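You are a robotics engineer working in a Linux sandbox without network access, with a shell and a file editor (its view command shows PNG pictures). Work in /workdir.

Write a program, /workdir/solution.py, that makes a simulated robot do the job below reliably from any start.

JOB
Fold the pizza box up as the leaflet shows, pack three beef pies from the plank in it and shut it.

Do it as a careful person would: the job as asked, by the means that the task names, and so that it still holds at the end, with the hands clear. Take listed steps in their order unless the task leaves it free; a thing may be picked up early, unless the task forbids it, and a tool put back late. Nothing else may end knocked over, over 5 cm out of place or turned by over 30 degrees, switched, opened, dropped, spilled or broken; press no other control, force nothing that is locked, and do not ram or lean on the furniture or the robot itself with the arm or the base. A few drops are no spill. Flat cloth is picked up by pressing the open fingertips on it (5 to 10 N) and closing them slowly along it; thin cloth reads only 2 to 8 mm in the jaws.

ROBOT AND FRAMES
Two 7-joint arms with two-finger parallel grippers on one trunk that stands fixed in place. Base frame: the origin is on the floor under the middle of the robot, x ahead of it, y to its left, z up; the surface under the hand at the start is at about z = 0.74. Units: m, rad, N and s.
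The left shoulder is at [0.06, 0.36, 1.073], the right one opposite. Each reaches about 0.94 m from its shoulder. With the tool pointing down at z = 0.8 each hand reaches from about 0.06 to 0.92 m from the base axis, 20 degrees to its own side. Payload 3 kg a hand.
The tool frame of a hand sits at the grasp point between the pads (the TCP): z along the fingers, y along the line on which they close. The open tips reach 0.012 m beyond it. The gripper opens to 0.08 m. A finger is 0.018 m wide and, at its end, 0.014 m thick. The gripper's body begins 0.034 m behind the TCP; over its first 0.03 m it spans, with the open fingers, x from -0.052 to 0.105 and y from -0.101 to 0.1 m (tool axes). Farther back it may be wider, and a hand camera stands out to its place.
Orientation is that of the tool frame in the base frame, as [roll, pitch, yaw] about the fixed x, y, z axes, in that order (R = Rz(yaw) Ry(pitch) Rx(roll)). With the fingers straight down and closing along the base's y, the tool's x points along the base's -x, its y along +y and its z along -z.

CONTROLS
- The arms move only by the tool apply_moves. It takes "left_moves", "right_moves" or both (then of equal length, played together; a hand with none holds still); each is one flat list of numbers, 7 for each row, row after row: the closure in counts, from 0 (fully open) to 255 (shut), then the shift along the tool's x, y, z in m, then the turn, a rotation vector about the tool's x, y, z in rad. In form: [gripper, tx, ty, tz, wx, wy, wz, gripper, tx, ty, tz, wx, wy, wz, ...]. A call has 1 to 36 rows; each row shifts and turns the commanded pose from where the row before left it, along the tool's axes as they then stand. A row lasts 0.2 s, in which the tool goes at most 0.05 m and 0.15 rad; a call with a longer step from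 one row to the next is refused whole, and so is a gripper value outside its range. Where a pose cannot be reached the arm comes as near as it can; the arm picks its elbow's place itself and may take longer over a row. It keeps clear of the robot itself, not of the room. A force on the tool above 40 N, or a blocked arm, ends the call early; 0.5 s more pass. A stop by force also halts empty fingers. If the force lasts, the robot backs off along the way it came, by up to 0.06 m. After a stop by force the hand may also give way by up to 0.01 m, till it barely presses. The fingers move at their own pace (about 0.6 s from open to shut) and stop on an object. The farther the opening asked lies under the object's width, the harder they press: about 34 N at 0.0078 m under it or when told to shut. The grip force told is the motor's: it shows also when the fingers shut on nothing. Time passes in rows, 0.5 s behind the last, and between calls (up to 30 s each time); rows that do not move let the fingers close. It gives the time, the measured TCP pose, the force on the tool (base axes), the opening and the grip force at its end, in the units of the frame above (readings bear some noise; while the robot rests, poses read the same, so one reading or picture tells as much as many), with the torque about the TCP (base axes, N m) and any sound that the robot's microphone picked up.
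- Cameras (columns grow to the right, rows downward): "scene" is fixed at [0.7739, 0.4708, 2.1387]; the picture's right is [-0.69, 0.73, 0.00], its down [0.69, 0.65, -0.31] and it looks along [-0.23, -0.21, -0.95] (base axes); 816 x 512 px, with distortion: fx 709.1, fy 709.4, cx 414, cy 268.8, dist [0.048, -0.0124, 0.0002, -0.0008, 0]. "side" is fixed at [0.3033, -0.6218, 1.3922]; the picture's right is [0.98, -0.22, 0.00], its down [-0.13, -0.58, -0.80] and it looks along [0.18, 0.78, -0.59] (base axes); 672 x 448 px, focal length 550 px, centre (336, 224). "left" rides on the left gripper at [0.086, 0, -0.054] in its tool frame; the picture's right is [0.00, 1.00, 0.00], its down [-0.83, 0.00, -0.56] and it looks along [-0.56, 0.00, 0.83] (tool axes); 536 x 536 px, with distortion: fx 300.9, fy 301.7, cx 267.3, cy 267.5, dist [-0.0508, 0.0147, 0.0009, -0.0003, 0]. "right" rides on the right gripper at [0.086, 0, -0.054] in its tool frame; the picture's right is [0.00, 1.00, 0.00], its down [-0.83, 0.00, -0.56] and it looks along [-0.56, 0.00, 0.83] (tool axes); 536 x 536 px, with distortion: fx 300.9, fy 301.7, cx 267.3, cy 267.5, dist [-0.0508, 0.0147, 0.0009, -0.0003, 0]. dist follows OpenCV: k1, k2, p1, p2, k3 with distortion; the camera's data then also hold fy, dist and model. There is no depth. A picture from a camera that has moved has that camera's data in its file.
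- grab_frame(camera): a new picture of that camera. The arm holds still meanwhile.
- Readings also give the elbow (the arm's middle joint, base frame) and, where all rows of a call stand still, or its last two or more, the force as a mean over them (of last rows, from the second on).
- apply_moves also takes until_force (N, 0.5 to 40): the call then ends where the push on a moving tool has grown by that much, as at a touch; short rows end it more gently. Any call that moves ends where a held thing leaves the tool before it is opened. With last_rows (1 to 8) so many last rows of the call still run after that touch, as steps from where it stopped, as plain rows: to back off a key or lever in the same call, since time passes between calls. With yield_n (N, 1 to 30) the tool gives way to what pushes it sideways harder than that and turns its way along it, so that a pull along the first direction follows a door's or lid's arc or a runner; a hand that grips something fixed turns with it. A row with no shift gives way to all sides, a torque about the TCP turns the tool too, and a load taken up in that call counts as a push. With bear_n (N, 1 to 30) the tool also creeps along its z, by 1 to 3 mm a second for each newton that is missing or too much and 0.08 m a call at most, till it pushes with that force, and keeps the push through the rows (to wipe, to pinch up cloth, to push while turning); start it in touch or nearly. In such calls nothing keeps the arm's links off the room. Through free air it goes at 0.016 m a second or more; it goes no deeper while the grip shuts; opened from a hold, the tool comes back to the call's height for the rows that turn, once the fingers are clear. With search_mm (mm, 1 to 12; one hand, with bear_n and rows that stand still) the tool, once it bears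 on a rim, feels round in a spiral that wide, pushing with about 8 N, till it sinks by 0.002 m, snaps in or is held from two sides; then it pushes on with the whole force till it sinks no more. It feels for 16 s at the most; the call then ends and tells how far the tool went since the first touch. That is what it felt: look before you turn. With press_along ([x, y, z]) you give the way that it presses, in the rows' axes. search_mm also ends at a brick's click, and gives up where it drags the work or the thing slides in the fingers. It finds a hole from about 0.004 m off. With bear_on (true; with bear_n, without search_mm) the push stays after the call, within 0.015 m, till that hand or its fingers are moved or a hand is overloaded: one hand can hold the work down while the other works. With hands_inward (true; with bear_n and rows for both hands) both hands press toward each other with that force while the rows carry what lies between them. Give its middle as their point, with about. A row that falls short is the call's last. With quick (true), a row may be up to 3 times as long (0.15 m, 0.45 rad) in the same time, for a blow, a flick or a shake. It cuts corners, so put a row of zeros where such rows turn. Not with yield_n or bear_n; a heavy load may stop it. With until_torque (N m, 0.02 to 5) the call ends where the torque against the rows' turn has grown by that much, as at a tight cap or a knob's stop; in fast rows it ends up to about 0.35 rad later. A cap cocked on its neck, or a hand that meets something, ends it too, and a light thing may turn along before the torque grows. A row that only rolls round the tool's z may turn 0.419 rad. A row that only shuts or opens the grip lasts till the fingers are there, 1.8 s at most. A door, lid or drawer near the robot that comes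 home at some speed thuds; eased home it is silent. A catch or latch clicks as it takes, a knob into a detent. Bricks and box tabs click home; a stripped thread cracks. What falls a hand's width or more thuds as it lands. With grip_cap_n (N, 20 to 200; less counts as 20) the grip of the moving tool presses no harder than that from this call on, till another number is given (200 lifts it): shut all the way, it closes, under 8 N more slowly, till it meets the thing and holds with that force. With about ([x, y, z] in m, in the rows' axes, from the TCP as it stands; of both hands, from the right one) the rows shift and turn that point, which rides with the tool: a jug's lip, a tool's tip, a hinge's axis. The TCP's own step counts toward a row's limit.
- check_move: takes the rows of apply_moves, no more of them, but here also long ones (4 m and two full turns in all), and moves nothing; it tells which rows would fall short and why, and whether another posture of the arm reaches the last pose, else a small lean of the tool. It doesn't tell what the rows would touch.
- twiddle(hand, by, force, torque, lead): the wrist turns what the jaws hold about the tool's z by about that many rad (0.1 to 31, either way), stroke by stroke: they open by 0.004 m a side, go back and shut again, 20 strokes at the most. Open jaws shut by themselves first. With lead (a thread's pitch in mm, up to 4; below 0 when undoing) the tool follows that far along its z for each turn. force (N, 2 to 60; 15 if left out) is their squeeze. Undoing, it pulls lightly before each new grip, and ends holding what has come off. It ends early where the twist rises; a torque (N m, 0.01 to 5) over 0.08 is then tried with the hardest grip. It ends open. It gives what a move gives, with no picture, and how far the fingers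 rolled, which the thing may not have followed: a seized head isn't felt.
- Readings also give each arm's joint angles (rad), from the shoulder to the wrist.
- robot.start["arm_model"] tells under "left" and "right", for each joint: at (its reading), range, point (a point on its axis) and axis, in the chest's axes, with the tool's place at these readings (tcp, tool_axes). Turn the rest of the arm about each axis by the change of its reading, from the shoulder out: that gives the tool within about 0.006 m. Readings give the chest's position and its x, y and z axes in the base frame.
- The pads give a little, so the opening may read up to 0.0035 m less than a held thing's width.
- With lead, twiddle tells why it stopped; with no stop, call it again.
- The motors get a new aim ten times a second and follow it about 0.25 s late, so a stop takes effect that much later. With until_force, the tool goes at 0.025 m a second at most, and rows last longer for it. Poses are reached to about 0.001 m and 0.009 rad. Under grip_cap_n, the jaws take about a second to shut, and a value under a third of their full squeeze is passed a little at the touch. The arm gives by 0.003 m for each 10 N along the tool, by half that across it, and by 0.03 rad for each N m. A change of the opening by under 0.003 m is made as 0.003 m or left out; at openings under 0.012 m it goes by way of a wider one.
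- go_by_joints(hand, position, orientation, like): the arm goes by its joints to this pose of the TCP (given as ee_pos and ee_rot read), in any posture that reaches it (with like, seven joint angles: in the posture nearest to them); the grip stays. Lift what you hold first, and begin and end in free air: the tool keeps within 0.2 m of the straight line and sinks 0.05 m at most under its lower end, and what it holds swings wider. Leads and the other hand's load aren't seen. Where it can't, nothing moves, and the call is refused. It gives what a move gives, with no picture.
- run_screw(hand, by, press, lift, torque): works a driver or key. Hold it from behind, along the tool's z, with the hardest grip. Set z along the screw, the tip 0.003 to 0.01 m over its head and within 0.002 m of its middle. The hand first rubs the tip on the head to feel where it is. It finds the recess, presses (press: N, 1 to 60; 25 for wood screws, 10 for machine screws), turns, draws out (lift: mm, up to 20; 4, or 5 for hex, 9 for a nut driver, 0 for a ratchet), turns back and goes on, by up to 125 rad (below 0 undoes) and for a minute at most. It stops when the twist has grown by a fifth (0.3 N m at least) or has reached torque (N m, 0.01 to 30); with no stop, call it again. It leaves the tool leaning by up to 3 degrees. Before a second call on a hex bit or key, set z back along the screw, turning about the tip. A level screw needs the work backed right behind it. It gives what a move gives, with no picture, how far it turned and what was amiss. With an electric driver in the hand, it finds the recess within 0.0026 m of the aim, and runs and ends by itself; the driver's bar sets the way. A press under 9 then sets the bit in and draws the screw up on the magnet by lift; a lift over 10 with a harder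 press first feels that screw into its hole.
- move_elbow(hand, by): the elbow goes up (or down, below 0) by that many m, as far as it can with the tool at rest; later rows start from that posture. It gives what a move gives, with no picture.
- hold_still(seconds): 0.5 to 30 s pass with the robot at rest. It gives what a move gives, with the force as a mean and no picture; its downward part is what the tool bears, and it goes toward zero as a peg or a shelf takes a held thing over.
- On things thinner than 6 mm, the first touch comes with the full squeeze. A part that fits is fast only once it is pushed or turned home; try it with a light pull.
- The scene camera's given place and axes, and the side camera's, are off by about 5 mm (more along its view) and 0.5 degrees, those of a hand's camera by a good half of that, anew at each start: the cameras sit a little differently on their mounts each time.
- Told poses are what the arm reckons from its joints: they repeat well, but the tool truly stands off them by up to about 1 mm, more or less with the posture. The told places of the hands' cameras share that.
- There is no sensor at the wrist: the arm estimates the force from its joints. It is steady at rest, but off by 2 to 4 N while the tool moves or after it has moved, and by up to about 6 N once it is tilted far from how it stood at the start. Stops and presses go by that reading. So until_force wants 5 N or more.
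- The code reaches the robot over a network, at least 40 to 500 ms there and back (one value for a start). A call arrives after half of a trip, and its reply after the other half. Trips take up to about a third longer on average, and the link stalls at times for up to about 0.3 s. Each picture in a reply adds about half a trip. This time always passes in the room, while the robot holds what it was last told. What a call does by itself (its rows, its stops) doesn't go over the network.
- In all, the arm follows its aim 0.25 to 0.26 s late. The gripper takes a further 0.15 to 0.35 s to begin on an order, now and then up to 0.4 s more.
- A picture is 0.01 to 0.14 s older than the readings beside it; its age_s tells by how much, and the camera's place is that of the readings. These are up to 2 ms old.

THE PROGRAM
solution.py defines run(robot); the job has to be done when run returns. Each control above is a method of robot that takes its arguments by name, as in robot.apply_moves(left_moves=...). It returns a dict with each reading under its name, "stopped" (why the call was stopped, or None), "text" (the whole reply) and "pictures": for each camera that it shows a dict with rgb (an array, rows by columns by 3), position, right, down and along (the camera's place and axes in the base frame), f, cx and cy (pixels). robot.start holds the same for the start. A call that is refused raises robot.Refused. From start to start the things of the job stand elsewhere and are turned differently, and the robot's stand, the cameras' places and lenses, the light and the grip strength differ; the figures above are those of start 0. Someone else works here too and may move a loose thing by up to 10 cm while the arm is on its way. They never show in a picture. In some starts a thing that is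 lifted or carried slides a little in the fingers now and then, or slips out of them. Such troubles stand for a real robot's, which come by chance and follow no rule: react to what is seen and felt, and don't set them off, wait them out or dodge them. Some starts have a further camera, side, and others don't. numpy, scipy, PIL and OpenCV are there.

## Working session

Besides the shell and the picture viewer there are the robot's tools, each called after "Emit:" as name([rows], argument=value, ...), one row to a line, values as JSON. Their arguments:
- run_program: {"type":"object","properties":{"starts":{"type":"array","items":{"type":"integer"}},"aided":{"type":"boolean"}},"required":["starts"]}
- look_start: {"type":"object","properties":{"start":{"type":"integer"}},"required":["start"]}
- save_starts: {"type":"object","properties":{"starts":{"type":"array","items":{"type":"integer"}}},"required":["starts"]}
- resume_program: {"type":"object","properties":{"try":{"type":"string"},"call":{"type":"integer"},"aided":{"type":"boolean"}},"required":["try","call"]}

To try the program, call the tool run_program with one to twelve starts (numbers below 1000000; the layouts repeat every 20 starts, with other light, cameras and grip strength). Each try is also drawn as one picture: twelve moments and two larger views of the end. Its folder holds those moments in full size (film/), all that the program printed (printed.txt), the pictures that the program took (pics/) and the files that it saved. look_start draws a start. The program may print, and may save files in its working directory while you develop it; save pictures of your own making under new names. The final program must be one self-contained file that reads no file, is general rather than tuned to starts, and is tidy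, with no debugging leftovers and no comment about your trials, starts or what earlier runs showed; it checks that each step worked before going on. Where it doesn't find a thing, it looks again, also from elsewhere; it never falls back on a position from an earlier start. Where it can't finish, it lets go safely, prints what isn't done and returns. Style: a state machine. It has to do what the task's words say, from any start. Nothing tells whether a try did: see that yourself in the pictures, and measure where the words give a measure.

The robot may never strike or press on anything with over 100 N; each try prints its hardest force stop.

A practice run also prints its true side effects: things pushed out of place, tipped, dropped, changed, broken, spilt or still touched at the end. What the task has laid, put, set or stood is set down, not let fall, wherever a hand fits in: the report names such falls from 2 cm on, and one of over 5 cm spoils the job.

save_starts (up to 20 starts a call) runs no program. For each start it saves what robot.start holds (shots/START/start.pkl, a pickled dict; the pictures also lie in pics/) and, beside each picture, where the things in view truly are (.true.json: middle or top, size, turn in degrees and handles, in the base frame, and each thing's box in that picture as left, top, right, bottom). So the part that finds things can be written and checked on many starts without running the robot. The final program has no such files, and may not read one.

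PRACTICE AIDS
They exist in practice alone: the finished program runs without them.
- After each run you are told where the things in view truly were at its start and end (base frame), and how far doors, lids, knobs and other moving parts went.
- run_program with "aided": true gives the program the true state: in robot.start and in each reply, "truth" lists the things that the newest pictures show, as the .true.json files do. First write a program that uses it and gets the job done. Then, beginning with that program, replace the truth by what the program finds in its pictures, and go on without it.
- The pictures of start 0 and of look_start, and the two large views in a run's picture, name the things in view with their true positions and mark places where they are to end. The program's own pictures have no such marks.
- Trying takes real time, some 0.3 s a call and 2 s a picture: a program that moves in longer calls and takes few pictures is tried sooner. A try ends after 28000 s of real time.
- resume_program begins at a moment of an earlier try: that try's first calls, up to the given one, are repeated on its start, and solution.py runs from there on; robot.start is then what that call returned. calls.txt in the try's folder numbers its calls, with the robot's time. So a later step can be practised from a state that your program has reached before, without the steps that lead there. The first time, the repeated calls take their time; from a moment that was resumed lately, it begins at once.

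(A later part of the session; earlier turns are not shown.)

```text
truly, parts that move: pizza box back wall turns from 90 (shut) to 0 (open) degrees: -0 at the start, -0.7 to 90.5 on the way, 90.5 at the end; pizza box right back ear turns from 90 (shut) to 0 (open) degrees: 0 at the start, -3.4 to 155.3 on the way, 89.1 at the end; pizza box right side turns from 90 (shut) to 0 (open) degrees: 0 at the start, 0 to 136.6 on the way, 89.1 at the end; pizza box lid turns from 90 (shut) to 0 (open) degrees: 0 at the start, -2 to 89.8 on the way, 89.8 at the end; pizza box left back ear turns from 90 (shut) to 0 (open) degrees: 0 at the start, -2.1 to 157.6 on the way, 90.8 at the end; pizza box right lid wing turns from 90 (shut) to 0 (open) degrees: 0 at the start, 0 to 97.8 on the way, 87.6 at the end; pizza box left side turns from 90 (shut) to 0 (open) degrees: 0 at the start, 0 to 135.9 on the way, 89.2 at the end; pizza box left lid wing turns from 90 (shut) to 0 (open) degrees: 0 at the start, 0 to 100.1 on the way, 87.6 at the end
The box is folded, packed and shut.

start 282: the program ran to its end; ended at 722 s after 355 calls; force stops 0; side effects: none; picture: runs/156_start282/film.png
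truly, at the start (base frame, m): pizza box middle [0.652, 0.174, 0.741], turned 174.0 degrees; beef pie middle [0.641, 0.607, 0.766], turned 166.0 degrees; pizza box inside top [0.652, 0.172, 0.743], turned 174.0 degrees; beef pie middle [0.544, 0.626, 0.766], turned 126.0 degrees; beef pie middle [0.446, 0.621, 0.766], turned 86.0 degrees; pizza box right back ear middle [0.524, 0.067, 0.741], turned to 0.0 degrees (shut 90.0, open 0.0); pizza box right lid wing middle [0.52, -0.052, 0.741], turned to 0.0 degrees (shut 90.0, open 0.0); plank middle [0.544, 0.62, 0.746], turned -94.0 degrees; pizza box back wall middle [0.639, 0.054, 0.741], turned to -0.0 degrees (shut 90.0, open 0.0); pizza box right side middle [0.537, 0.187, 0.741], turned to 0.0 degrees (shut 90.0, open 0.0); pizza box lid middle [0.626, -0.061, 0.741], turned to 0.0 degrees (shut 90.0, open 0.0); pizza box right front ear middle [0.551, 0.309, 0.741], turned to -0.0 degrees (shut 90.0, open 0.0); pizza box lid flap middle [0.613, -0.171, 0.741], turned to 0.0 degrees (shut 90.0, open 0.0); pizza box left back ear middle [0.753, 0.042, 0.741], turned to 0.0 degrees (shut 90.0, open 0.0); pizza box left lid wing middle [0.73, -0.076, 0.741], turned to 0.0 degrees (shut 90.0, open 0.0); pizza box inner wall middle [0.672, 0.348, 0.741], turned to 0.0 degrees (shut 90.0, open 0.0)
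truly, at the end (base frame, m): pizza box middle [0.492, 0.018, 0.741], turned 179.0 degrees; beef pie middle [0.492, -0.007, 0.757], turned 74.0 degrees; pizza box inside top [0.492, 0.017, 0.743], turned 179.0 degrees; beef pie middle [0.451, 0.053, 0.757], turned 36.0 degrees; beef pie middle [0.535, 0.051, 0.757], turned -5.0 degrees; pizza box wall top middle [0.494, 0.112, 0.79], turned to 79.7 degrees (shut 90.0, open 0.0); pizza box lid middle [0.492, 0.014, 0.789], turned to 90.0 degrees (shut 90.0, open 0.0); pizza box lid flap middle [0.494, 0.102, 0.769], turned to 99.5 degrees (shut 90.0, open 0.0); pizza box inner wall middle [0.494, 0.108, 0.767], turned to 99.4 degrees (shut 90.0, open 0.0); pizza box front wall middle [0.494, 0.115, 0.766], turned to 89.5 degrees (shut 90.0, open 0.0); pizza box left front ear middle [0.557, 0.11, 0.766], turned to 89.6 degrees (shut 90.0, open 0.0); pizza box right lid wing middle [0.404, 0.019, 0.77], turned to 87.6 degrees (shut 90.0, open 0.0); pizza box left lid wing middle [0.58, 0.015, 0.77], turned to 87.6 degrees (shut 90.0, open 0.0); pizza box back wall middle [0.489, -0.078, 0.766], turned to 90.3 degrees (shut 90.0, open 0.0); pizza box right side middle [0.4, 0.021, 0.766], turned to 89.2 degrees (shut 90.0, open 0.0); pizza box left side middle [0.584, 0.016, 0.766], turned to 89.2 degrees (shut 90.0, open 0.0)
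truly, parts that move: pizza box right back ear turns from 90 (shut) to 0 (open) degrees: 0 at the start, -1.4 to 156.9 on the way, 90.5 at the end; pizza box right lid wing turns from 90 (shut) to 0 (open) degrees: 0 at the start, -0.1 to 98 on the way, 87.6 at the end; pizza box back wall turns from 90 (shut) to 0 (open) degrees: -0 at the start, -0.7 to 90.5 on the way, 90.3 at the end; pizza box right side turns from 90 (shut) to 0 (open) degrees: 0 at the start, 0 to 135.1 on the way, 89.2 at the end; pizza box lid turns from 90 (shut) to 0 (open) degrees: 0 at the start, -1.9 to 90 on the way, 90 at the end; pizza box right front ear turns from 90 (shut) to 0 (open) degrees: -0 at the start, -1.3 to 156.2 on the way, 89.6 at the end; pizza box lid flap turns from 90 (shut) to 0 (open) degrees: 0 at the start, 0 to 172 on the way, 99.5 at the end; pizza box left back ear turns from 90 (shut) to 0 (open) degrees: 0 at the start, -4.5 to 156.3 on the way, 89.8 at the end
The box is folded, packed and shut.

start 283: the program ran to its end; ended at 815 s after 343 calls; force stops 0; side effects: none; picture: runs/156_start283/film.png
truly, at the start (base frame, m): pizza box middle [0.437, 0.067, 0.741], turned -173.0 degrees; beef pie middle [0.401, 0.397, 0.766], turned -26.0 degrees; pizza box inside top [0.437, 0.066, 0.743], turned -173.0 degrees; beef pie middle [0.492, 0.359, 0.766], turned -66.0 degrees; beef pie middle [0.59, 0.344, 0.766], turned -106.0 degrees; box leaflet middle [0.754, -0.075, 0.873], turned -76.0 degrees; pizza box left back ear middle [0.567, -0.037, 0.741], turned to 0.0 degrees (shut 90.0, open 0.0); pizza box left side middle [0.552, 0.082, 0.741], turned to 0.0 degrees (shut 90.0, open 0.0); pizza box left lid wing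 middle [0.573, -0.156, 0.741], turned to 0.0 degrees (shut 90.0, open 0.0); pizza box back wall middle [0.453, -0.052, 0.741], turned to -0.0 degrees (shut 90.0, open 0.0); pizza box left front ear middle [0.536, 0.204, 0.741], turned to -0.0 degrees (shut 90.0, open 0.0); pizza box lid middle [0.468, -0.167, 0.741], turned to 0.0 degrees (shut 90.0, open 0.0); plank middle [0.493, 0.365, 0.746], turned 74.0 degrees; pizza box front wall middle [0.421, 0.187, 0.741], turned to -0.0 degrees (shut 90.0, open 0.0); pizza box wall top middle [0.418, 0.214, 0.741], turned to -0.0 degrees (shut 90.0, open 0.0); pizza box right back ear middle [0.338, -0.067, 0.741], turned to 0.0 degrees (shut 90.0, open 0.0)
truly, at the end (base frame, m): pizza box middle [0.433, 0.021, 0.741], turned 180.0 degrees; beef pie middle [0.435, -0.006, 0.757], turned -108.0 degrees; pizza box inside top [0.433, 0.019, 0.743], turned 180.0 degrees; beef pie middle [0.391, 0.054, 0.757], turned -91.0 degrees; beef pie middle [0.476, 0.054, 0.757], turned -85.0 degrees; pizza box wall top middle [0.433, 0.114, 0.79], turned to 82.5 degrees (shut 90.0, open 0.0); pizza box lid middle [0.433, 0.016, 0.789], turned to 89.7 degrees (shut 90.0, open 0.0); pizza box lid flap middle [0.433, 0.105, 0.769], turned to 99.0 degrees (shut 90.0, open 0.0); pizza box inner wall middle [0.433, 0.111, 0.767], turned to 96.6 degrees (shut 90.0, open 0.0); pizza box front wall middle [0.433, 0.118, 0.766], turned to 89.4 degrees (shut 90.0, open 0.0); pizza box right front ear middle [0.371, 0.115, 0.766], turned to 89.6 degrees (shut 90.0, open 0.0); pizza box left front ear middle [0.496, 0.114, 0.766], turned to 89.6 degrees (shut 90.0, open 0.0); pizza box right lid wing middle [0.345, 0.02, 0.77], turned to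 87.6 degrees (shut 90.0, open 0.0); pizza box left lid wing middle [0.521, 0.019, 0.77], turned to 87.6 degrees (shut 90.0, open 0.0); pizza box back wall middle [0.433, -0.075, 0.766], turned to 90.5 degrees (shut 90.0, open 0.0); pizza box right side middle [0.341, 0.021, 0.766], turned to 89.1 degrees (shut 90.0, open 0.0)
truly, parts that move: pizza box left back ear turns from 90 (shut) to 0 (open) degrees: 0 at the start, -2.4 to 157.9 on the way, 90.8 at the end; pizza box left side turns from 90 (shut) to 0 (open) degrees: 0 at the start, 0 to 136.1 on the way, 89.1 at the end; pizza box left lid wing turns from 90 (shut) to 0 (open) degrees: 0 at the start, 0 to 101.2 on the way, 87.6 at the end; pizza box back wall turns from 90 (shut) to 0 (open) degrees: -0 at the start, -2.7 to 90.5 on the way, 90.5 at the end; pizza box left front ear turns from 90 (shut) to 0 (open) degrees: -0 at the start, -2.2 to 155.8 on the way, 89.6 at the end; pizza box lid turns from 90 (shut) to 0 (open) degrees: 0 at the start, -1.9 to 89.7 on the way, 89.7 at the end; pizza box front wall turns from 90 (shut) to 0 (open) degrees: -0 at the start, -0.1 to 90.6 on the way, 89.4 at the end; pizza box wall top turns from 90 (shut) to 0 (open) degrees: -0 at the start, -0.2 to 90.7 on the way, 82.5 at the end
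The box is folded, packed and shut.

start 284: the program ran to its end; ended at 642 s after 331 calls; force stops 0; side effects: none; picture: runs/156_start284/film.png
truly, at the start (base frame, m): pizza box middle [0.448, 0.072, 0.741], turned 180.0 degrees; beef pie middle [0.466, 0.363, 0.766], turned -23.0 degrees; pizza box inside top [0.448, 0.07, 0.743], turned 180.0 degrees; beef pie middle [0.656, 0.318, 0.766], turned -103.0 degrees; beef pie middle [0.558, 0.329, 0.766], turned -63.0 degrees; pizza box back wall middle [0.447, -0.049, 0.741], turned to -0.0 degrees (shut 90.0, open 0.0); pizza box right back ear middle [0.331, -0.047, 0.741], turned to 0.0 degrees (shut 90.0, open 0.0); pizza box right side middle [0.332, 0.073, 0.741], turned to 0.0 degrees (shut 90.0, open 0.0); pizza box lid middle [0.446, -0.164, 0.741], turned to 0.0 degrees (shut 90.0, open 0.0); pizza box right lid wing middle [0.34, -0.167, 0.741], turned to 0.0 degrees (shut 90.0, open 0.0); pizza box left back ear middle [0.562, -0.049, 0.741], turned to 0.0 degrees (shut 90.0, open 0.0); pizza box left side middle [0.563, 0.071, 0.741], turned to 0.0 degrees (shut 90.0, open 0.0); pizza box left lid wing middle [0.552, -0.168, 0.741], turned to 0.0 degrees (shut 90.0, open 0.0); plank middle [0.56, 0.335, 0.746], turned 77.0 degrees; pizza box inner wall middle [0.449, 0.247, 0.741], turned to 0.0 degrees (shut 90.0, open 0.0); pizza box front wall middle [0.449, 0.193, 0.741], turned to -0.0 degrees (shut 90.0, open 0.0)
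truly, at the end (base frame, m): pizza box middle [0.437, 0.028, 0.741], turned -180.0 degrees; beef pie middle [0.438, 0.003, 0.757], turned -104.0 degrees; pizza box inside top [0.437, 0.027, 0.743], turned -180.0 degrees; beef pie middle [0.395, 0.062, 0.757], turned -63.0 degrees; beef pie middle [0.478, 0.063, 0.757], turned -52.0 degrees; pizza box wall top middle [0.437, 0.122, 0.79], turned to 79.5 degrees (shut 90.0, open 0.0); pizza box lid middle [0.437, 0.024, 0.789], turned to 89.9 degrees (shut 90.0, open 0.0); pizza box lid flap middle [0.437, 0.112, 0.769], turned to 99.9 degrees (shut 90.0, open 0.0); pizza box inner wall middle [0.437, 0.118, 0.767], turned to 99.5 degrees (shut 90.0, open 0.0); pizza box front wall middle [0.437, 0.125, 0.766], turned to 89.5 degrees (shut 90.0, open 0.0); pizza box right front ear middle [0.374, 0.122, 0.766], turned to 89.6 degrees (shut 90.0, open 0.0); pizza box left front ear middle [0.5, 0.122, 0.766], turned to 89.6 degrees (shut 90.0, open 0.0); pizza box right lid wing middle [0.349, 0.027, 0.77], turned to 87.6 degrees (shut 90.0, open 0.0); pizza box left lid wing middle [0.525, 0.027, 0.77], turned to 87.7 degrees (shut 90.0, open 0.0); pizza box right side middle [0.345, 0.028, 0.766], turned to 89.2 degrees (shut 90.0, open 0.0); pizza box left side middle [0.529, 0.028, 0.766], turned to 89.2 degrees (shut 90.0, open 0.0)
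truly, parts that move: pizza box back wall turns from 90 (shut) to 0 (open) degrees: -0 at the start, -0.7 to 90.5 on the way, 90.5 at the end; pizza box right back ear turns from 90 (shut) to 0 (open) degrees: 0 at the start, -5.6 to 157.1 on the way, 90.4 at the end; pizza box right side turns from 90 (shut) to 0 (open) degrees: 0 at the start, 0 to 138.2 on the way, 89.2 at the end; pizza box lid turns from 90 (shut) to 0 (open) degrees: 0 at the start, -2 to 89.9 on the way, 89.9 at the end; pizza box right lid wing turns from 90 (shut) to 0 (open) degrees: 0 at the start, 0 to 96.8 on the way, 87.6 at the end; pizza box left back ear turns from 90 (shut) to 0 (open) degrees: 0 at the start, -0.9 to 158 on the way, 91.3 at the end; pizza box left side turns from 90 (shut) to 0 (open) degrees: 0 at the start, 0 to 134.9 on the way, 89.2 at the end; pizza box left lid wing turns from 90 (shut) to 0 (open) degrees: 0 at the start, 0 to 97.4 on the way, 87.7 at the end
The box is folded, packed and shut.

start 285: the program ran to its end; ended at 89 s after 42 calls; force stops 0; side effects: none; picture: runs/156_start285/film.png
truly, at the start (base frame, m): pizza box middle [0.467, 0.004, 0.741], turned 159.0 degrees; beef pie middle [0.364, 0.327, 0.766], turned 92.0 degrees; pizza box inside top [0.467, 0.003, 0.743], turned 159.0 degrees; beef pie middle [0.462, 0.342, 0.766], turned 132.0 degrees; beef pie middle [0.56, 0.333, 0.766], turned 172.0 degrees; plank middle [0.462, 0.336, 0.746], turned -88.0 degrees; pizza box right side middle [0.359, 0.045, 0.741], turned to 0.0 degrees (shut 90.0, open 0.0); pizza box right front ear middle [0.402, 0.16, 0.741], turned to -0.0 degrees (shut 90.0, open 0.0); pizza box front wall middle [0.51, 0.117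, 0.741], turned to -0.0 degrees (shut 90.0, open 0.0); pizza box right back ear middle [0.317, -0.068, 0.741], turned to 0.0 degrees (shut 90.0, open 0.0); pizza box back wall middle [0.425, -0.109, 0.741], turned to -0.0 degrees (shut 90.0, open 0.0); pizza box wall top middle [0.519, 0.143, 0.741], turned to -0.0 degrees (shut 90.0, open 0.0); pizza box inner wall middle [0.529, 0.168, 0.741], turned to 0.0 degrees (shut 90.0, open 0.0); pizza box left side middle [0.575, -0.036, 0.741], turned to 0.0 degrees (shut 90.0, open 0.0); pizza box left front ear middle [0.618, 0.078, 0.741], turned to -0.0 degrees (shut 90.0, open 0.0); pizza box left back ear middle [0.533, -0.149, 0.741], turned to 0.0 degrees (shut 90.0, open 0.0)
truly, at the end (base frame, m): pizza box middle [0.467, 0.004, 0.741], turned 159.0 degrees; beef pie middle [0.364, 0.327, 0.766], turned 92.0 degrees; pizza box inside top [0.467, 0.003, 0.743], turned 159.0 degrees; beef pie middle [0.462, 0.342, 0.766], turned 132.0 degrees; beef pie middle [0.56, 0.333, 0.766], turned 172.0 degrees; box leaflet middle [0.855, -0.004, 0.873], turned -74.0 degrees; pizza box left front ear middle [0.618, 0.078, 0.741], turned to -0.0 degrees (shut 90.0, open 0.0); pizza box left side middle [0.575, -0.036, 0.741], turned to 0.0 degrees (shut 90.0, open 0.0); pizza box front wall middle [0.51, 0.117, 0.741], turned to -0.0 degrees (shut 90.0, open 0.0); pizza box wall top middle [0.519, 0.143, 0.741], turned to -0.0 degrees (shut 90.0, open 0.0); pizza box left lid wing middle [0.482, -0.257, 0.741], turned to 0.0 degrees (shut 90.0, open 0.0); pizza box left back ear middle [0.533, -0.149, 0.741], turned to 0.0 degrees (shut 90.0, open 0.0); pizza box inner wall middle [0.529, 0.168, 0.741], turned to 0.0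 degrees (shut 90.0, open 0.0); pizza box back wall middle [0.425, -0.109, 0.741], turned to -0.0 degrees (shut 90.0, open 0.0); pizza box lid middle [0.384, -0.217, 0.741], turned to 0.0 degrees (shut 90.0, open 0.0); pizza box right front ear middle [0.402, 0.16, 0.741], turned to -0.0 degrees (shut 90.0, open 0.0)
truly, parts that move: pizza box right side turns from 90 (shut) to 0 (open) degrees: 0 at the start, 0 to 0 on the way, 0 at the end; pizza box right front ear turns from 90 (shut) to 0 (open) degrees: -0 at the start, -0 to -0 on the way, -0 at the end; pizza box front wall turns from 90 (shut) to 0 (open) degrees: -0 at the start, -0 to -0 on the way, -0 at the end; pizza box right back ear turns from 90 (shut) to 0 (open) degrees: 0 at the start, 0 to 0 on the way, 0 at the end; pizza box back wall turns from 90 (shut) to 0 (open) degrees: -0 at the start, -0 to -0 on the way, -0 at the end; pizza box wall top turns from 90 (shut) to 0 (open) degrees: -0 at the start, -0 to -0 on the way, -0 at the end; pizza box inner wall turns from 90 (shut) to 0 (open) degrees: 0 at the start, 0 to 0 on the way, 0 at the end; pizza box left side turns from 90 (shut) to 0 (open) degrees: 0 at the start, 0 to 0 on the way, 0 at the end
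While finding the box: the box is not in view
While finding the box: the box is not in view
While finding the box: the box is not in view
While finding the box: the box is not in view
While finding the box: the box is not in view
While finding the box: the box is not in view
While finding the box: the box is not in view
While finding the box: the box is not in view
Not finished: finding the box did not succeed, and the steps after it are not done.

start 286: the program ran to its end; ended at 721 s after 362 calls; force stops 0; side effects: none; picture: runs/156_start286/film.png
truly, at the start (base frame, m): pizza box middle [0.437, 0.114, 0.741], turned 174.0 degrees; beef pie middle [0.481, 0.493, 0.766], turned -34.0 degrees; pizza box inside top [0.436, 0.112, 0.743], turned 174.0 degrees; beef pie middle [0.572, 0.532, 0.766], turned -74.0 degrees; beef pie middle [0.384, 0.477, 0.766], turned 6.0 degrees; plank middle [0.48, 0.498, 0.746], turned 106.0 degrees; pizza box left side middle [0.552, 0.101, 0.741], turned to 0.0 degrees (shut 90.0, open 0.0); pizza box back wall middle [0.424, -0.007, 0.741], turned to -0.0 degrees (shut 90.0, open 0.0); pizza box left back ear middle [0.539, -0.018, 0.741], turned to 0.0 degrees (shut 90.0, open 0.0); pizza box front wall middle [0.449, 0.234, 0.741], turned to -0.0 degrees (shut 90.0, open 0.0); pizza box right side middle [0.322, 0.126, 0.741], turned to 0.0 degrees (shut 90.0, open 0.0); pizza box left front ear middle [0.564, 0.223, 0.741], turned to -0.0 degrees (shut 90.0, open 0.0); pizza box right back ear middle [0.309, 0.006, 0.741], turned to 0.0 degrees (shut 90.0, open 0.0); pizza box wall top middle [0.452, 0.261, 0.741], turned to -0.0 degrees (shut 90.0, open 0.0); pizza box inner wall middle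 [0.455, 0.288, 0.741], turned to 0.0 degrees (shut 90.0, open 0.0); pizza box lid middle [0.412, -0.121, 0.741], turned to 0.0 degrees (shut 90.0, open 0.0)
truly, at the end (base frame, m): pizza box middle [0.43, 0.019, 0.741], turned 178.0 degrees; beef pie middle [0.432, -0.008, 0.757], turned -85.0 degrees; pizza box inside top [0.43, 0.017, 0.743], turned 178.0 degrees; beef pie middle [0.391, 0.053, 0.757], turned -125.0 degrees; pizza box wall top middle [0.433, 0.113, 0.79], turned to 80.2 degrees (shut 90.0, open 0.0); pizza box lid middle [0.43, 0.014, 0.79], turned to 89.5 degrees (shut 90.0, open 0.0); pizza box lid flap middle [0.432, 0.102, 0.771], turned to 99.8 degrees (shut 90.0, open 0.0); pizza box inner wall middle [0.433, 0.109, 0.767], turned to 98.8 degrees (shut 90.0, open 0.0); pizza box front wall middle [0.433, 0.116, 0.766], turned to 89.5 degrees (shut 90.0, open 0.0); pizza box left front ear middle [0.495, 0.111, 0.766], turned to 89.6 degrees (shut 90.0, open 0.0); pizza box right front ear middle [0.37, 0.114, 0.766], turned to 89.6 degrees (shut 90.0, open 0.0); pizza box left lid wing middle [0.518, 0.015, 0.771], turned to 87.6 degrees (shut 90.0, open 0.0); pizza box right lid wing middle [0.342, 0.02, 0.771], turned to 87.6 degrees (shut 90.0, open 0.0); pizza box back wall middle [0.427, -0.077, 0.766], turned to 90.4 degrees (shut 90.0, open 0.0); pizza box left side middle [0.522, 0.016, 0.766], turned to 89.1 degrees (shut 90.0, open 0.0); pizza box right side middle [0.338, 0.022, 0.766], turned to 89.1 degrees (shut 90.0, open 0.0)
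truly, parts that move: pizza box left side turns from 90 (shut) to 0 (open) degrees: 0 at the start, 0 to 135 on the way, 89.1 at the end; pizza box back wall turns from 90 (shut) to 0 (open) degrees: -0 at the start, -0.7 to 90.4 on the way, 90.4 at the end; pizza box left back ear turns from 90 (shut) to 0 (open) degrees: 0 at the start, -1 to 158.6 on the way, 90.7 at the end; pizza box front wall turns from 90 (shut) to 0 (open) degrees: -0 at the start, -0 to 90.6 on the way, 89.5 at the end; pizza box right side turns from 90 (shut) to 0 (open) degrees: 0 at the start, 0 to 137.4 on the way, 89.1 at the end; pizza box left front ear turns from 90 (shut) to 0 (open) degrees: -0 at the start, -0.9 to 156.6 on the way, 89.6 at the end; pizza box right back ear turns from 90 (shut) to 0 (open) degrees: 0 at the start, -4.3 to 156.4 on the way, 89.8 at the end; pizza box wall top turns from 90 (shut) to 0 (open) degrees: -0 at the start, -0.2 to 96.8 on the way, 80.2 at the end
The box is folded, packed and shut.

start 287: the program ran to its end; ended at 715 s after 352 calls; force stops 0; side effects: none; picture: runs/156_start287/film.png
truly, at the start (base frame, m): pizza box middle [0.418, -0.062, 0.741], turned -167.0 degrees; beef pie middle [0.47, 0.28, 0.766], turned 64.0 degrees; pizza box inside top [0.419, -0.064, 0.743], turned -167.0 degrees; beef pie middle [0.524, 0.468, 0.766], turned -16.0 degrees; beef pie middle [0.508, 0.37, 0.766], turned 24.0 degrees; plank middle [0.502, 0.372, 0.746], turned 164.0 degrees; pizza box left side middle [0.531, -0.036, 0.741], turned to 0.0 degrees (shut 90.0, open 0.0); pizza box back wall middle [0.446, -0.18, 0.741], turned to -0.0 degrees (shut 90.0, open 0.0); pizza box left back ear middle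 [0.558, -0.153, 0.741], turned to 0.0 degrees (shut 90.0, open 0.0); pizza box front wall middle [0.391, 0.055, 0.741], turned to -0.0 degrees (shut 90.0, open 0.0); pizza box left front ear middle [0.503, 0.083, 0.741], turned to -0.0 degrees (shut 90.0, open 0.0); pizza box right side middle [0.306, -0.089, 0.741], turned to 0.0 degrees (shut 90.0, open 0.0); pizza box wall top middle [0.384, 0.082, 0.741], turned to -0.0 degrees (shut 90.0, open 0.0); pizza box right back ear middle [0.334, -0.206, 0.741], turned to 0.0 degrees (shut 90.0, open 0.0); pizza box inner wall middle [0.378, 0.108, 0.741], turned to 0.0 degrees (shut 90.0, open 0.0); pizza box lid middle [0.473, -0.292, 0.741], turned to 0.0 degrees (shut 90.0, open 0.0)
truly, at the end (base frame, m): pizza box middle [0.44, 0.002, 0.741], turned -179.0 degrees; beef pie middle [0.44, -0.024, 0.757], turned 65.0 degrees; pizza box inside top [0.44, 0.001, 0.743], turned -179.0 degrees; beef pie middle [0.397, 0.036, 0.757], turned -12.0 degrees; pizza box wall top middle [0.438, 0.096, 0.79], turned to 80.6 degrees (shut 90.0, open 0.0); pizza box lid middle [0.44, -0.002, 0.789], turned to 89.6 degrees (shut 90.0, open 0.0); pizza box lid flap middle [0.438, 0.086, 0.77], turned to 99.3 degrees (shut 90.0, open 0.0); pizza box inner wall middle [0.438, 0.092, 0.767], turned to 98.4 degrees (shut 90.0, open 0.0); pizza box front wall middle [0.438, 0.099, 0.766], turned to 89.5 degrees (shut 90.0, open 0.0); pizza box left front ear middle [0.501, 0.097, 0.766], turned to 89.6 degrees (shut 90.0, open 0.0); pizza box left lid wing middle [0.528, 0.003, 0.771], turned to 87.6 degrees (shut 90.0, open 0.0); pizza box right lid wing middle [0.352, 0.0, 0.771], turned to 87.6 degrees (shut 90.0, open 0.0);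 pizza box back wall middle [0.441, -0.094, 0.766], turned to 90.5 degrees (shut 90.0, open 0.0); pizza box left side middle [0.532, 0.004, 0.766], turned to 89.1 degrees (shut 90.0, open 0.0); pizza box right side middle [0.348, 0.001, 0.766], turned to 89.1 degrees (shut 90.0, open 0.0); pizza box left back ear middle [0.506, -0.09, 0.766], turned to 90.0 degrees (shut 90.0, open 0.0)
truly, parts that move: pizza box left side turns from 90 (shut) to 0 (open) degrees: 0 at the start, 0 to 134.7 on the way, 89.1 at the end; pizza box back wall turns from 90 (shut) to 0 (open) degrees: -0 at the start, -0.6 to 90.5 on the way, 90.5 at the end; pizza box left back ear turns from 90 (shut) to 0 (open) degrees: 0 at the start, -0.7 to 156.4 on the way, 90 at the end; pizza box front wall turns from 90 (shut) to 0 (open) degrees: -0 at the start, -0.3 to 90.6 on the way, 89.5 at the end; pizza box left front ear turns from 90 (shut) to 0 (open) degrees: -0 at the start, -0.6 to 156.3 on the way, 89.6 at the end; pizza box right side turns from 90 (shut) to 0 (open) degrees: 0 at the start, 0 to 136.9 on the way, 89.1 at the end; pizza box wall top turns from 90 (shut) to 0 (open) degrees: -0 at the start, -0.1 to 90.7 on the way, 80.6 at the end; pizza box right back ear turns from 90 (shut) to 0 (open) degrees: 0 at the start, -3.6 to 158.1 on the way, 91.2 at the end
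The box is folded, packed and shut.
```

```bash
cd /workdir; ls runs/156_start285 runs/156_start285/pics | head -60; cat runs/156_start285/calls.txt | head -50; cat src/d_eyes.py
```

```text
runs/156_start285:
calls.txt
film
film.png
pics
printed.txt
solution.py

runs/156_start285/pics:
000_left.json
000_left.png
000_right.json
000_right.png
000_scene.json
000_scene.png
000_side.json
000_side.png
002_left.json
002_left.png
003_right.json
003_right.png
008_left.json
008_left.png
009_right.json
009_right.png
014_left.json
014_left.png
015_right.json
015_right.png
020_left.json
020_left.png
022_right.json
022_right.png
027_left.json
027_left.png
028_right.json
028_right.png
034_left.json
034_left.png
035_right.json
035_right.png
042_left.json
042_left.png
043_right.json
043_right.png
050_left.json
050_left.png
051_right.json
051_right.png
1 2.7 s apply_moves
2 2.9 s grab_frame
3 3.2 s grab_frame
4 9.7 s apply_moves
5 11.0 s apply_moves
6 13.1 s apply_moves
7 13.3 s grab_frame
8 13.6 s grab_frame
9 19.9 s apply_moves
10 21.2 s apply_moves
11 24.1 s apply_moves
12 24.3 s grab_frame
13 24.6 s grab_frame
14 30.2 s apply_moves
15 32.3 s apply_moves
16 35.1 s apply_moves
17 35.4 s grab_frame
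18 35.7 s grab_frame
19 41.1 s apply_moves
20 42.5 s apply_moves
21 45.7 s apply_moves
22 45.9 s grab_frame
23 46.2 s grab_frame
24 52.9 s apply_moves
25 54.9 s apply_moves
26 57.0 s apply_moves
27 57.2 s grab_frame
28 57.5 s grab_frame
29 63.4 s apply_moves
30 64.7 s apply_moves
31 67.6 s apply_moves
32 68.6 s move_elbow
33 68.8 s grab_frame
34 69.2 s grab_frame
35 75.6 s apply_moves
36 77.7 s apply_moves
37 80.0 s apply_moves
38 81.0 s move_elbow
39 81.2 s grab_frame
40 81.5 s grab_frame
41 87.2 s apply_moves
42 88.5 s apply_moves
class Eyes:
    """Finds the card and the pies in the pictures of the hands' cameras."""

    SHIFTS = ({'x': 1}, {'y': 1}, {'heading': 0.3}, {'heading': 0.3, 'x': -1})
    COUPLED = ({'front': 1, 'top': -1}, {'front': 1, 'inner': -2}, {'top': 1, 'inner': -1}, {'back': 1, 'lid': -1.2})

    def __init__(self, robot):
        self.robot = robot
        self.mounts = {hand: np.zeros(6) for hand in HANDS}

    def picture(self, hand):
        return View(hand, self.robot.grab_frame(camera=hand)['pictures'][hand], self.mounts[hand])

    @staticmethod
    def likeness(state, views):
        """How well the pictures show the card so; sinking into the table or bending backward counts against it."""
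        corners = Box(state).corners()
        amiss = max(0, TABLE_Z - 2.5 - corners[:, 2].min()) + np.maximum(0, -6 - state[3:]).sum()
        return sum(view.likeness(corners) for view in views) - 300 * amiss

    @staticmethod
    def climb(score, state, moves, sizes):
        """Try the moves in ever smaller steps, and keep those that raise the score."""
        ways = [vec(*[move.get(name, 0) for name in COORDINATES]) for move in moves]
        best = score(state)
        for size in sizes:
            for _ in range(6):
                before = best
                for step in [sign * size * way for way in ways for sign in (1, -1)]:
                    trial = score(state + step)
                    if trial > best:
                        best, state = trial, state + step
                if best == before:
                    break
        return state

    @staticmethod
    def refine(state, views, slack, mount_slack, groups):
        """Least squares on the card's outline. Views of one group share a correction to their camera's mount.

        Gives the state, the corrections and the share of the outline that fits.
        """
        count = len(state)
        prior = np.r_[state, np.zeros(6 * (max(groups) + 1))]
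        slack = np.r_[slack, np.tile(np.repeat(mount_slack, 3), max(groups) + 1)]

        def mounts(values):
            return [view.mount + values[count + 6 * group:][:6] for view, group in zip(views, groups)]

        def reach(values):
            corners = Box(values[:count]).corners()
            return np.concatenate([(view.project(weights @ corners, mount) * normals).sum(1)
                                   for view, mount, (weights, normals, _) in zip(views, mounts(values), outlines)])

        values = prior
        for scale in (4, 3, 2, 1, 0.7, 0.7):
            outlines = [view.outline(Box(values[:count]).corners(), mount) for view, mount in zip(views, mounts(values))]
            misses = np.concatenate([outline[2] for outline in outlines])
            here, seen = reach(values), np.isfinite(misses)
            slopes = np.array([reach(values + 0.05 * unit) - here for unit in np.eye(len(values))]).T[seen] / 0.05
            weighted = slopes.T / (1 + (misses[seen] / scale) ** 2)
            values = values + np.linalg.solve(weighted @ slopes + np.diag(slack ** -2),
                                              weighted @ misses[seen] + (prior - values) / slack ** 2)
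        return values[:count], values[count:].reshape(-1, 6), np.sum(np.abs(misses[seen]) < 1.5) / max(len(misses), 60)

    def calibrate(self, box, views):
        """Learn how the cameras sit on their mounts from many views of the flat card."""
        state, corrections, share = self.refine(box.state, views, np.r_[30, 30, 10, [0.01] * len(CREASES)], (5, 0.4),
                                                [HANDS.index(view.hand) for view in views])
        if share < 0.7:
            raise Trouble('the views of the card do not agree')
        for hand, correction in zip(HANDS, corrections):
            self.mounts[hand] += correction
        return Box(state)

    def track(self, box, views, expected, fixed):
        """Follow the card after a step that usually leaves the `expected` angles; the `fixed` ones are known."""
        box = box.having(fixed)
        usual = box.having({**expected, **fixed})
        loose = [name for name in CREASES if name not in fixed]
        worked = [name for name in loose if name in expected]
        rate, cap = np.array([(0, 0)] * 3 + [(2, 40) if name in worked else (25, 250) for name in CREASES]).T

        def score(state):
            return self.likeness(state, views) - np.minimum(rate * np.abs(state - usual.state), cap).sum()

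        state = max((self.climb(score, start.state, self.SHIFTS, (24, 8, 3)) for start in [box] + [usual] * bool(worked)), key=score)
        for name in worked + loose:
            state = max([state] + [Box(state).having({name: angle}).state for angle in range(0, 126, 5)], key=score)
        bends = [{name: 1} for name in loose] + [move for move in self.COUPLED if set(move) <= set(worked)]
        state = self.climb(score, state, bends + list(self.SHIFTS), (8, 4, 2))
        slack = [4 if name in worked else 2 if name in loose and angle else 0.01 for name, angle in Box(state).angle.items()]
        state, _, share = self.refine(state, views, np.r_[20, 20, 5, slack], (0.7, 0.1), range(len(views)))
        if Box(state).angle['lid'] > 80:    # a lid that has sunk between the walls has no outline of its own
            state = self.climb(partial(self.likeness, views=views), state, [{'lid': 1}], (4, 2, 1))
        return Box(np.r_[state[:3], np.round(state[3:], 1)]) if share > 0.75 else None

    def search(self, shape, views):
        """Look all over the table for a card that is folded like `shape` and faces roughly the same way."""
        score = partial(self.likeness, views=views)
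        places = sorted((np.r_[x, y, shape.frame.heading + twist, shape.state[3:]] for twist in range(-60, 61, 20)
                         for x in range(250, 800, 50) for y in range(-350, 450, 50)), key=score, reverse=True)
        fits = []
        while places and len(fits) < 8:
            state = self.climb(score, places[0], self.SHIFTS, (24, 10, 4))
            state, _, share = self.refine(state, views, np.r_[30, 30, 10, [0.01] * len(CREASES)], (5, 0.4), range(len(views)))
            fits.append((share * score(state), share, state))
            places = [place for place in places[1:] if np.abs((place - state)[:3] / (80, 80, 25)).max() > 1]
        _, share, state = max(fits, key=lambda fit: fit[0])
        return Box(state) if share > 0.55 else None

    @staticmethod
    def pies(views, known):
        """The middles of the pies in view, with those of the `known` ones that are out of view."""
        def near(point, others):
            return any(np.linalg.norm((point - other)[:2]) < 45 for other in others)

        cell, corner = 2.0, vec(150, -450, 0)
        grid = corner + np.dstack([*np.mgrid[:380, :620] * cell, np.full((380, 620), TABLE_Z + 31)])
        radius = cell * np.hypot(*np.mgrid[-19:20, -19:20])
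        disc, ring = np.float32((radius < 26) * np.maximum(radius, 12)), np.float32((radius > 31) & (radius < 38))
        sums = np.zeros((3,) + grid.shape[:2], np.float32)
        for view in views:
            pixels = view.project(grid)
            yellow, clear = view.sample(view.yellow, pixels), view.sample(np.float32(view.clear), pixels)
            sums += np.array([np.clip((yellow - 0.42) / 0.14, 0, 1), yellow > 0.15, np.ones_like(yellow)]) * clear
        seen = np.minimum(sums[2], 1)

        def mean(image, kernel):
            return cv2.filter2D(image / np.maximum(sums[2], 1), -1, kernel) / np.maximum(cv2.filter2D(seen, -1, kernel), 1)

        in_view = cv2.filter2D(seen, -1, disc / disc.sum())
        score, raised = (mean(sums[0], disc) - mean(sums[0], ring)) * (in_view > 0.8), mean(sums[1], ring) > 0.35
        found = []
        while score.max() > 0.5:
            peak = np.unravel_index(score.argmax(), score.shape)
            around = np.linalg.norm(grid - grid[peak], axis=2) < 45
            middle = grid[around & (score > 0.9 * score[peak])].mean(0)
            ray = middle - np.mean([view.position for view in views], axis=0)
            middle -= ray / ray[2] * PLANK * (not raised[peak])
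            found.append(vec(*middle[:2], TABLE_Z + PIE_HEIGHT / 2 + PLANK * raised[peak]))
            score[around] = 0
        cells = [tuple(np.clip((pie - corner)[:2] / cell, 0, np.subtract(seen.shape, 1)).astype(int)) for pie in known]
        return found + [pie for pie, at in zip(known, cells) if in_view[at] < 0.98 and not near(pie, found)]
```

View /workdir/runs/156_start285/film.png

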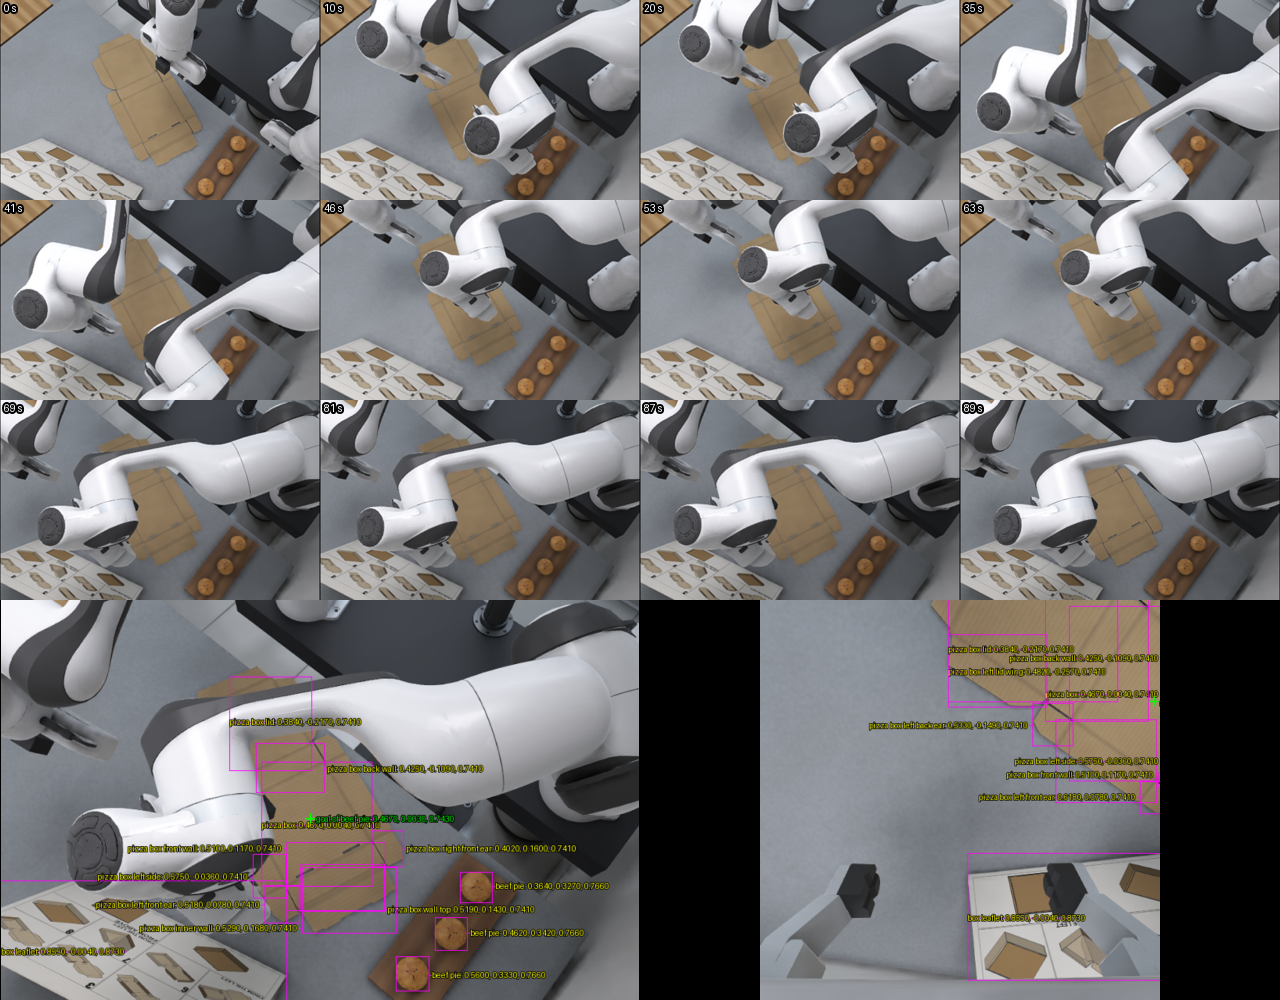

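```bash
cd /workdir; cat src/c_model.py; python - <<'PY'
from PIL import Image
d='runs/156_start285/pics/'
names=['002_left','003_right','008_left','009_right','020_left','022_right']
im=Image.new('RGB',(3*420,2*420))
for i,n in enumerate(names):
    im.paste(Image.open(d+n+'.png').convert('RGB').resize((420,420)),((i%3)*420,(i//3)*420))
im.save('/tmp/m285.png')
PY
```

```text
def card_layout():
    """The creases (name: parent, hinge, outward) and the convex pieces (crease, outline) of the flat card."""
    def across(*half):
        return list(half) + [(-u, v) for u, v in reversed(half)]

    top, inner, lid = WALL_HINGE + WALL_HEIGHT, WALL_HINGE + WALL_HEIGHT + TOP_WIDTH, -WALL_HINGE - WALL_HEIGHT
    creases = {'front': (None, (0, WALL_HINGE), (0, 1)), 'top': ('front', (0, top), (0, 1)),
               'inner': ('top', (0, inner), (0, 1)), 'back': (None, (0, -WALL_HINGE), (0, -1)),
               'lid': ('back', (0, lid), (0, -1)), 'flap': ('lid', (0, -FLAP_HINGE), (0, -1))}
    pieces = [(None, across((SIDE_HINGE, -WALL_HINGE), (SIDE_HINGE, WALL_HINGE))),
              ('front', across((93, WALL_HINGE), (93, top))), ('top', across((89, top), (89, inner))),
              ('inner', across((88.5, inner), (85.5, inner + INNER_DEPTH))),
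              ('back', across((91, -WALL_HINGE), (91, lid))), ('lid', across((WING_HINGE, lid), (WING_HINGE, -FLAP_HINGE))),
              ('flap', across((81, -FLAP_HINGE), (70, -FLAP_HINGE - FLAP_DEPTH - 0.3)))]
    for s, side in SIDE.items():
        creases[f'{side} side'] = None, (s * SIDE_HINGE, 0), (s, 0)
        creases[f'{side} wing'] = 'lid', (s * WING_HINGE, 0), (s, 0)
        half = [(f'{side} side', [(SIDE_HINGE, -95), (138.7, -95), (138.7, 95), (SIDE_HINGE, 95)]),
                (f'{side} wing', [(WING_HINGE, -151.5), (96, -154.5), (103, -160), (111, -169), (119, -181),
                                  (125.3, -194), (125.3, -305), (WING_HINGE, -320)]),
                ('inner', [(35, inner + INNER_DEPTH), (68, inner + INNER_DEPTH), (67, 200), (36, 200)])]
        for e, tip in ((1, 152.7), (-1, 148.8)):
            creases[f'{side} {END[e]} ear'] = f'{side} side', (0, e * EAR_HINGE), (0, e)
            half.append((f'{side} {END[e]} ear', [(u, e * v) for u, v in (
                (94, EAR_HINGE), (136.7, EAR_HINGE), (136.7, tip - 19), (127.5, tip), (94, tip))]))
        pieces += [(name, [(s * u, v) for u, v in outline]) for name, outline in half]
    return creases, pieces


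CREASES, PIECES = card_layout()
PRISMS = [np.array([(u, v, z) for z in (0, CARD) for u, v in outline], float) for _, outline in PIECES]
SPANS = [slice(end - len(prism), end) for prism, end in zip(PRISMS, np.cumsum([len(prism) for prism in PRISMS]))]
COORDINATES = ['x', 'y', 'heading', *CREASES]


class Box:
    """The card's place on the table and the angles of its creases, as one vector in the order of COORDINATES."""

    def __init__(self, state):
        self.state = np.array(state, float)
        self.frame = Frame(*state[:3])
        self.angle = dict(zip(CREASES, self.state[3:]))

    def having(self, values):
        return Box([values.get(name, value) for name, value in zip(COORDINATES, self.state)])

    def corners(self):
        """The corners of all pieces in the base frame, the outer face's before the inner face's."""
        poses = {None: (self.frame.axes, self.frame.origin)}
        for name, (parent, hinge, (a, b)) in CREASES.items():
            (axes, origin), pivot = poses[parent], vec(*hinge, CARD / 2)
            bend = cv2.Rodrigues(np.radians(self.angle[name]) * vec(b, -a, 0))[0]
            poses[name] = axes @ bend, origin + axes @ (pivot - bend @ pivot)
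        return np.concatenate([prism @ poses[name][0].T + poses[name][1] for (name, _), prism in zip(PIECES, PRISMS)])


class View:
    """A picture from a hand's camera, straightened, with its colours taken relative to the grey of the table."""

    FINGER = ((-0.47, 0.24), (-0.33, 0.24), (-0.33, 0.58), (-0.58, 0.62), (-0.66, 0.75), (0, 0.75), (0, 1), (-1, 1),
              (-1, 0.62), (-0.68, 0.46), (-0.64, 0.24))     # where an open finger shows, in focal lengths

    def __init__(self, hand, picture, mount):
        self.hand, self.mount = hand, mount
        self.position = 1000 * vec(*picture['position'])
        self.axes = np.array([picture['right'], picture['down'], picture['along']], float)
        self.focal, self.centre = vec(picture['f'], picture.get('fy', picture['f'])), vec(picture['cx'], picture['cy'])
        matrix = np.vstack([np.c_[np.diag(self.focal), self.centre], (0, 0, 1)])
        rgb = cv2.undistort(np.ascontiguousarray(picture['rgb']), matrix, vec(*picture.get('dist', [0] * 5)))
        red, green, blue = np.log(cv2.GaussianBlur(rgb.astype(np.float32), (0, 0), 0.6) + 2).transpose(2, 0, 1)
        self.clear = np.ones(green.shape, np.uint8)
        for mirror in (1, -1):
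            cv2.fillPoly(self.clear, [np.int32(np.array(self.FINGER) * (mirror, 1) * self.focal + self.centre)], 0)
        grey = (np.abs(red - green) < 0.14) & (np.abs(green - blue) < 0.14) & (green > 3.5)
        grey = grey if grey.sum() > 2000 else np.abs(green - blue) <= np.abs(green - blue).min()
        self.yellow = green - blue - np.median((green - blue)[grey])
        self.red = red - green - np.median((red - green)[grey])
        card = np.clip(self.yellow / 0.1 - 1.6, -1, np.clip(2 - 20 * (self.red - 0.72 * self.yellow), 0, 1))
        self.card = self._halved(cv2.dilate(card, None) * self.clear)       # drawings come out a pixel too wide
        self.steps = [self._halved((np.tanh(np.abs(cv2.Sobel(green, -1, dx, 1 - dx, scale=1 / 8)) / 0.04) - 0.4) * self.clear)
                      for dx in (1, 0)]

    @staticmethod
    def _halved(image):
        return cv2.resize(image.astype(np.float32), None, fx=0.5, fy=0.5, interpolation=cv2.INTER_AREA)

    def project(self, points, mount=None):
        """Pixels of points in the base frame; `mount` is the shift and turn by which the camera sits off its place."""
        mount = self.mount if mount is None else mount
        seen = ((points - self.position) @ self.axes.T - mount[:3]) @ cv2.Rodrigues(np.radians(mount[3:]))[0]
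        return np.clip(seen[..., :2] / np.maximum(seen[..., 2:], 5), -5, 5) * self.focal + self.centre

    def sample(self, image, pixels):
        return cv2.remap(image, pixels.astype(np.float32), None, cv2.INTER_LINEAR)

    def draw(self, corners, mount=None):
        """The card as it would show at half size: one number for each face and each cut edge, 0 beside the card."""
        canvas = np.zeros(self.card.shape, np.uint8)
        pixels = np.int32(np.round((self.project(corners, mount) - 0.5) * 4))
        middles = np.array([corners[span].mean(0) for span in SPANS])
        depth = np.linalg.norm(middles - self.position, axis=1) + 1000 * (middles[:, 2] < TABLE_Z + 6)
        for index in np.argsort(-depth):
            span = SPANS[index]
            inner = (span.start + span.stop) // 2
            faces_camera = (corners[inner] - corners[span.start]) @ (self.position - middles[index]) > 0
            cv2.fillConvexPoly(canvas, cv2.convexHull(pixels[span]), 2 * int(index) + 1, shift=3)
            cv2.fillConvexPoly(canvas, pixels[inner:span.stop] if faces_camera else pixels[span.start:inner],
                               2 * int(index) + 2, shift=3)
        return canvas

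    def likeness(self, corners):
        """Rewards card colour under the drawing and steps in brightness along its lines."""
        canvas = self.draw(corners)
        return float(self.card[canvas > 0].sum()
                     + 1.5 * ((self.steps[0][:, 1:] + self.steps[0][:, :-1])[canvas[:, 1:] != canvas[:, :-1]].sum()
                              + (self.steps[1][1:] + self.steps[1][:-1])[canvas[1:] != canvas[:-1]].sum()) / 2)

    def outline(self, corners, mount):
        """Points on the card's outline as weights of the corners, their normals, and how far out the picture has them."""
        pixels, weights, normals = self.project(corners, mount), [], []
        for span in SPANS:
            hull = span.start + cv2.convexHull(np.float32(pixels[span]), returnPoints=False)[:, 0]
            for a, b in zip(hull, np.roll(hull, -1)):
                dx, dy = pixels[b] - pixels[a]
                count = int(min(np.hypot(dx, dy), 600) / 7)
                for share in (np.arange(count) + 0.5) / max(count, 1):
                    weights.append(np.bincount([a, b], [1 - share, share], len(corners)))
                    normals.append(vec(dy, -dx) / np.hypot(dx, dy))
        weights, normals = np.reshape(weights, (-1, len(corners))), np.reshape(normals, (-1, 2))
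        lines = self.project(weights @ corners, mount)[:, None] + np.arange(-6, 6.5, 0.5)[:, None] * normals[:, None]
        covered = self.sample(np.float32(self.draw(corners, mount) > 0), (lines[:, 20:] - 0.5) / 2).max(1) > 0.3
        free = ~covered & (self.sample(np.float32(self.clear), lines).min(1) > 0.9)
        solid = np.clip(self.sample(self.yellow, lines) / 0.2 - 0.3, 0, 1)[free]
        sharp = (solid[:, :3].mean(1) > 0.7) & (solid[:, -3:].mean(1) < 0.3)
        return weights[free], normals[free], np.where(sharp, solid.sum(1) / 2 - 6.25, np.nan)
```

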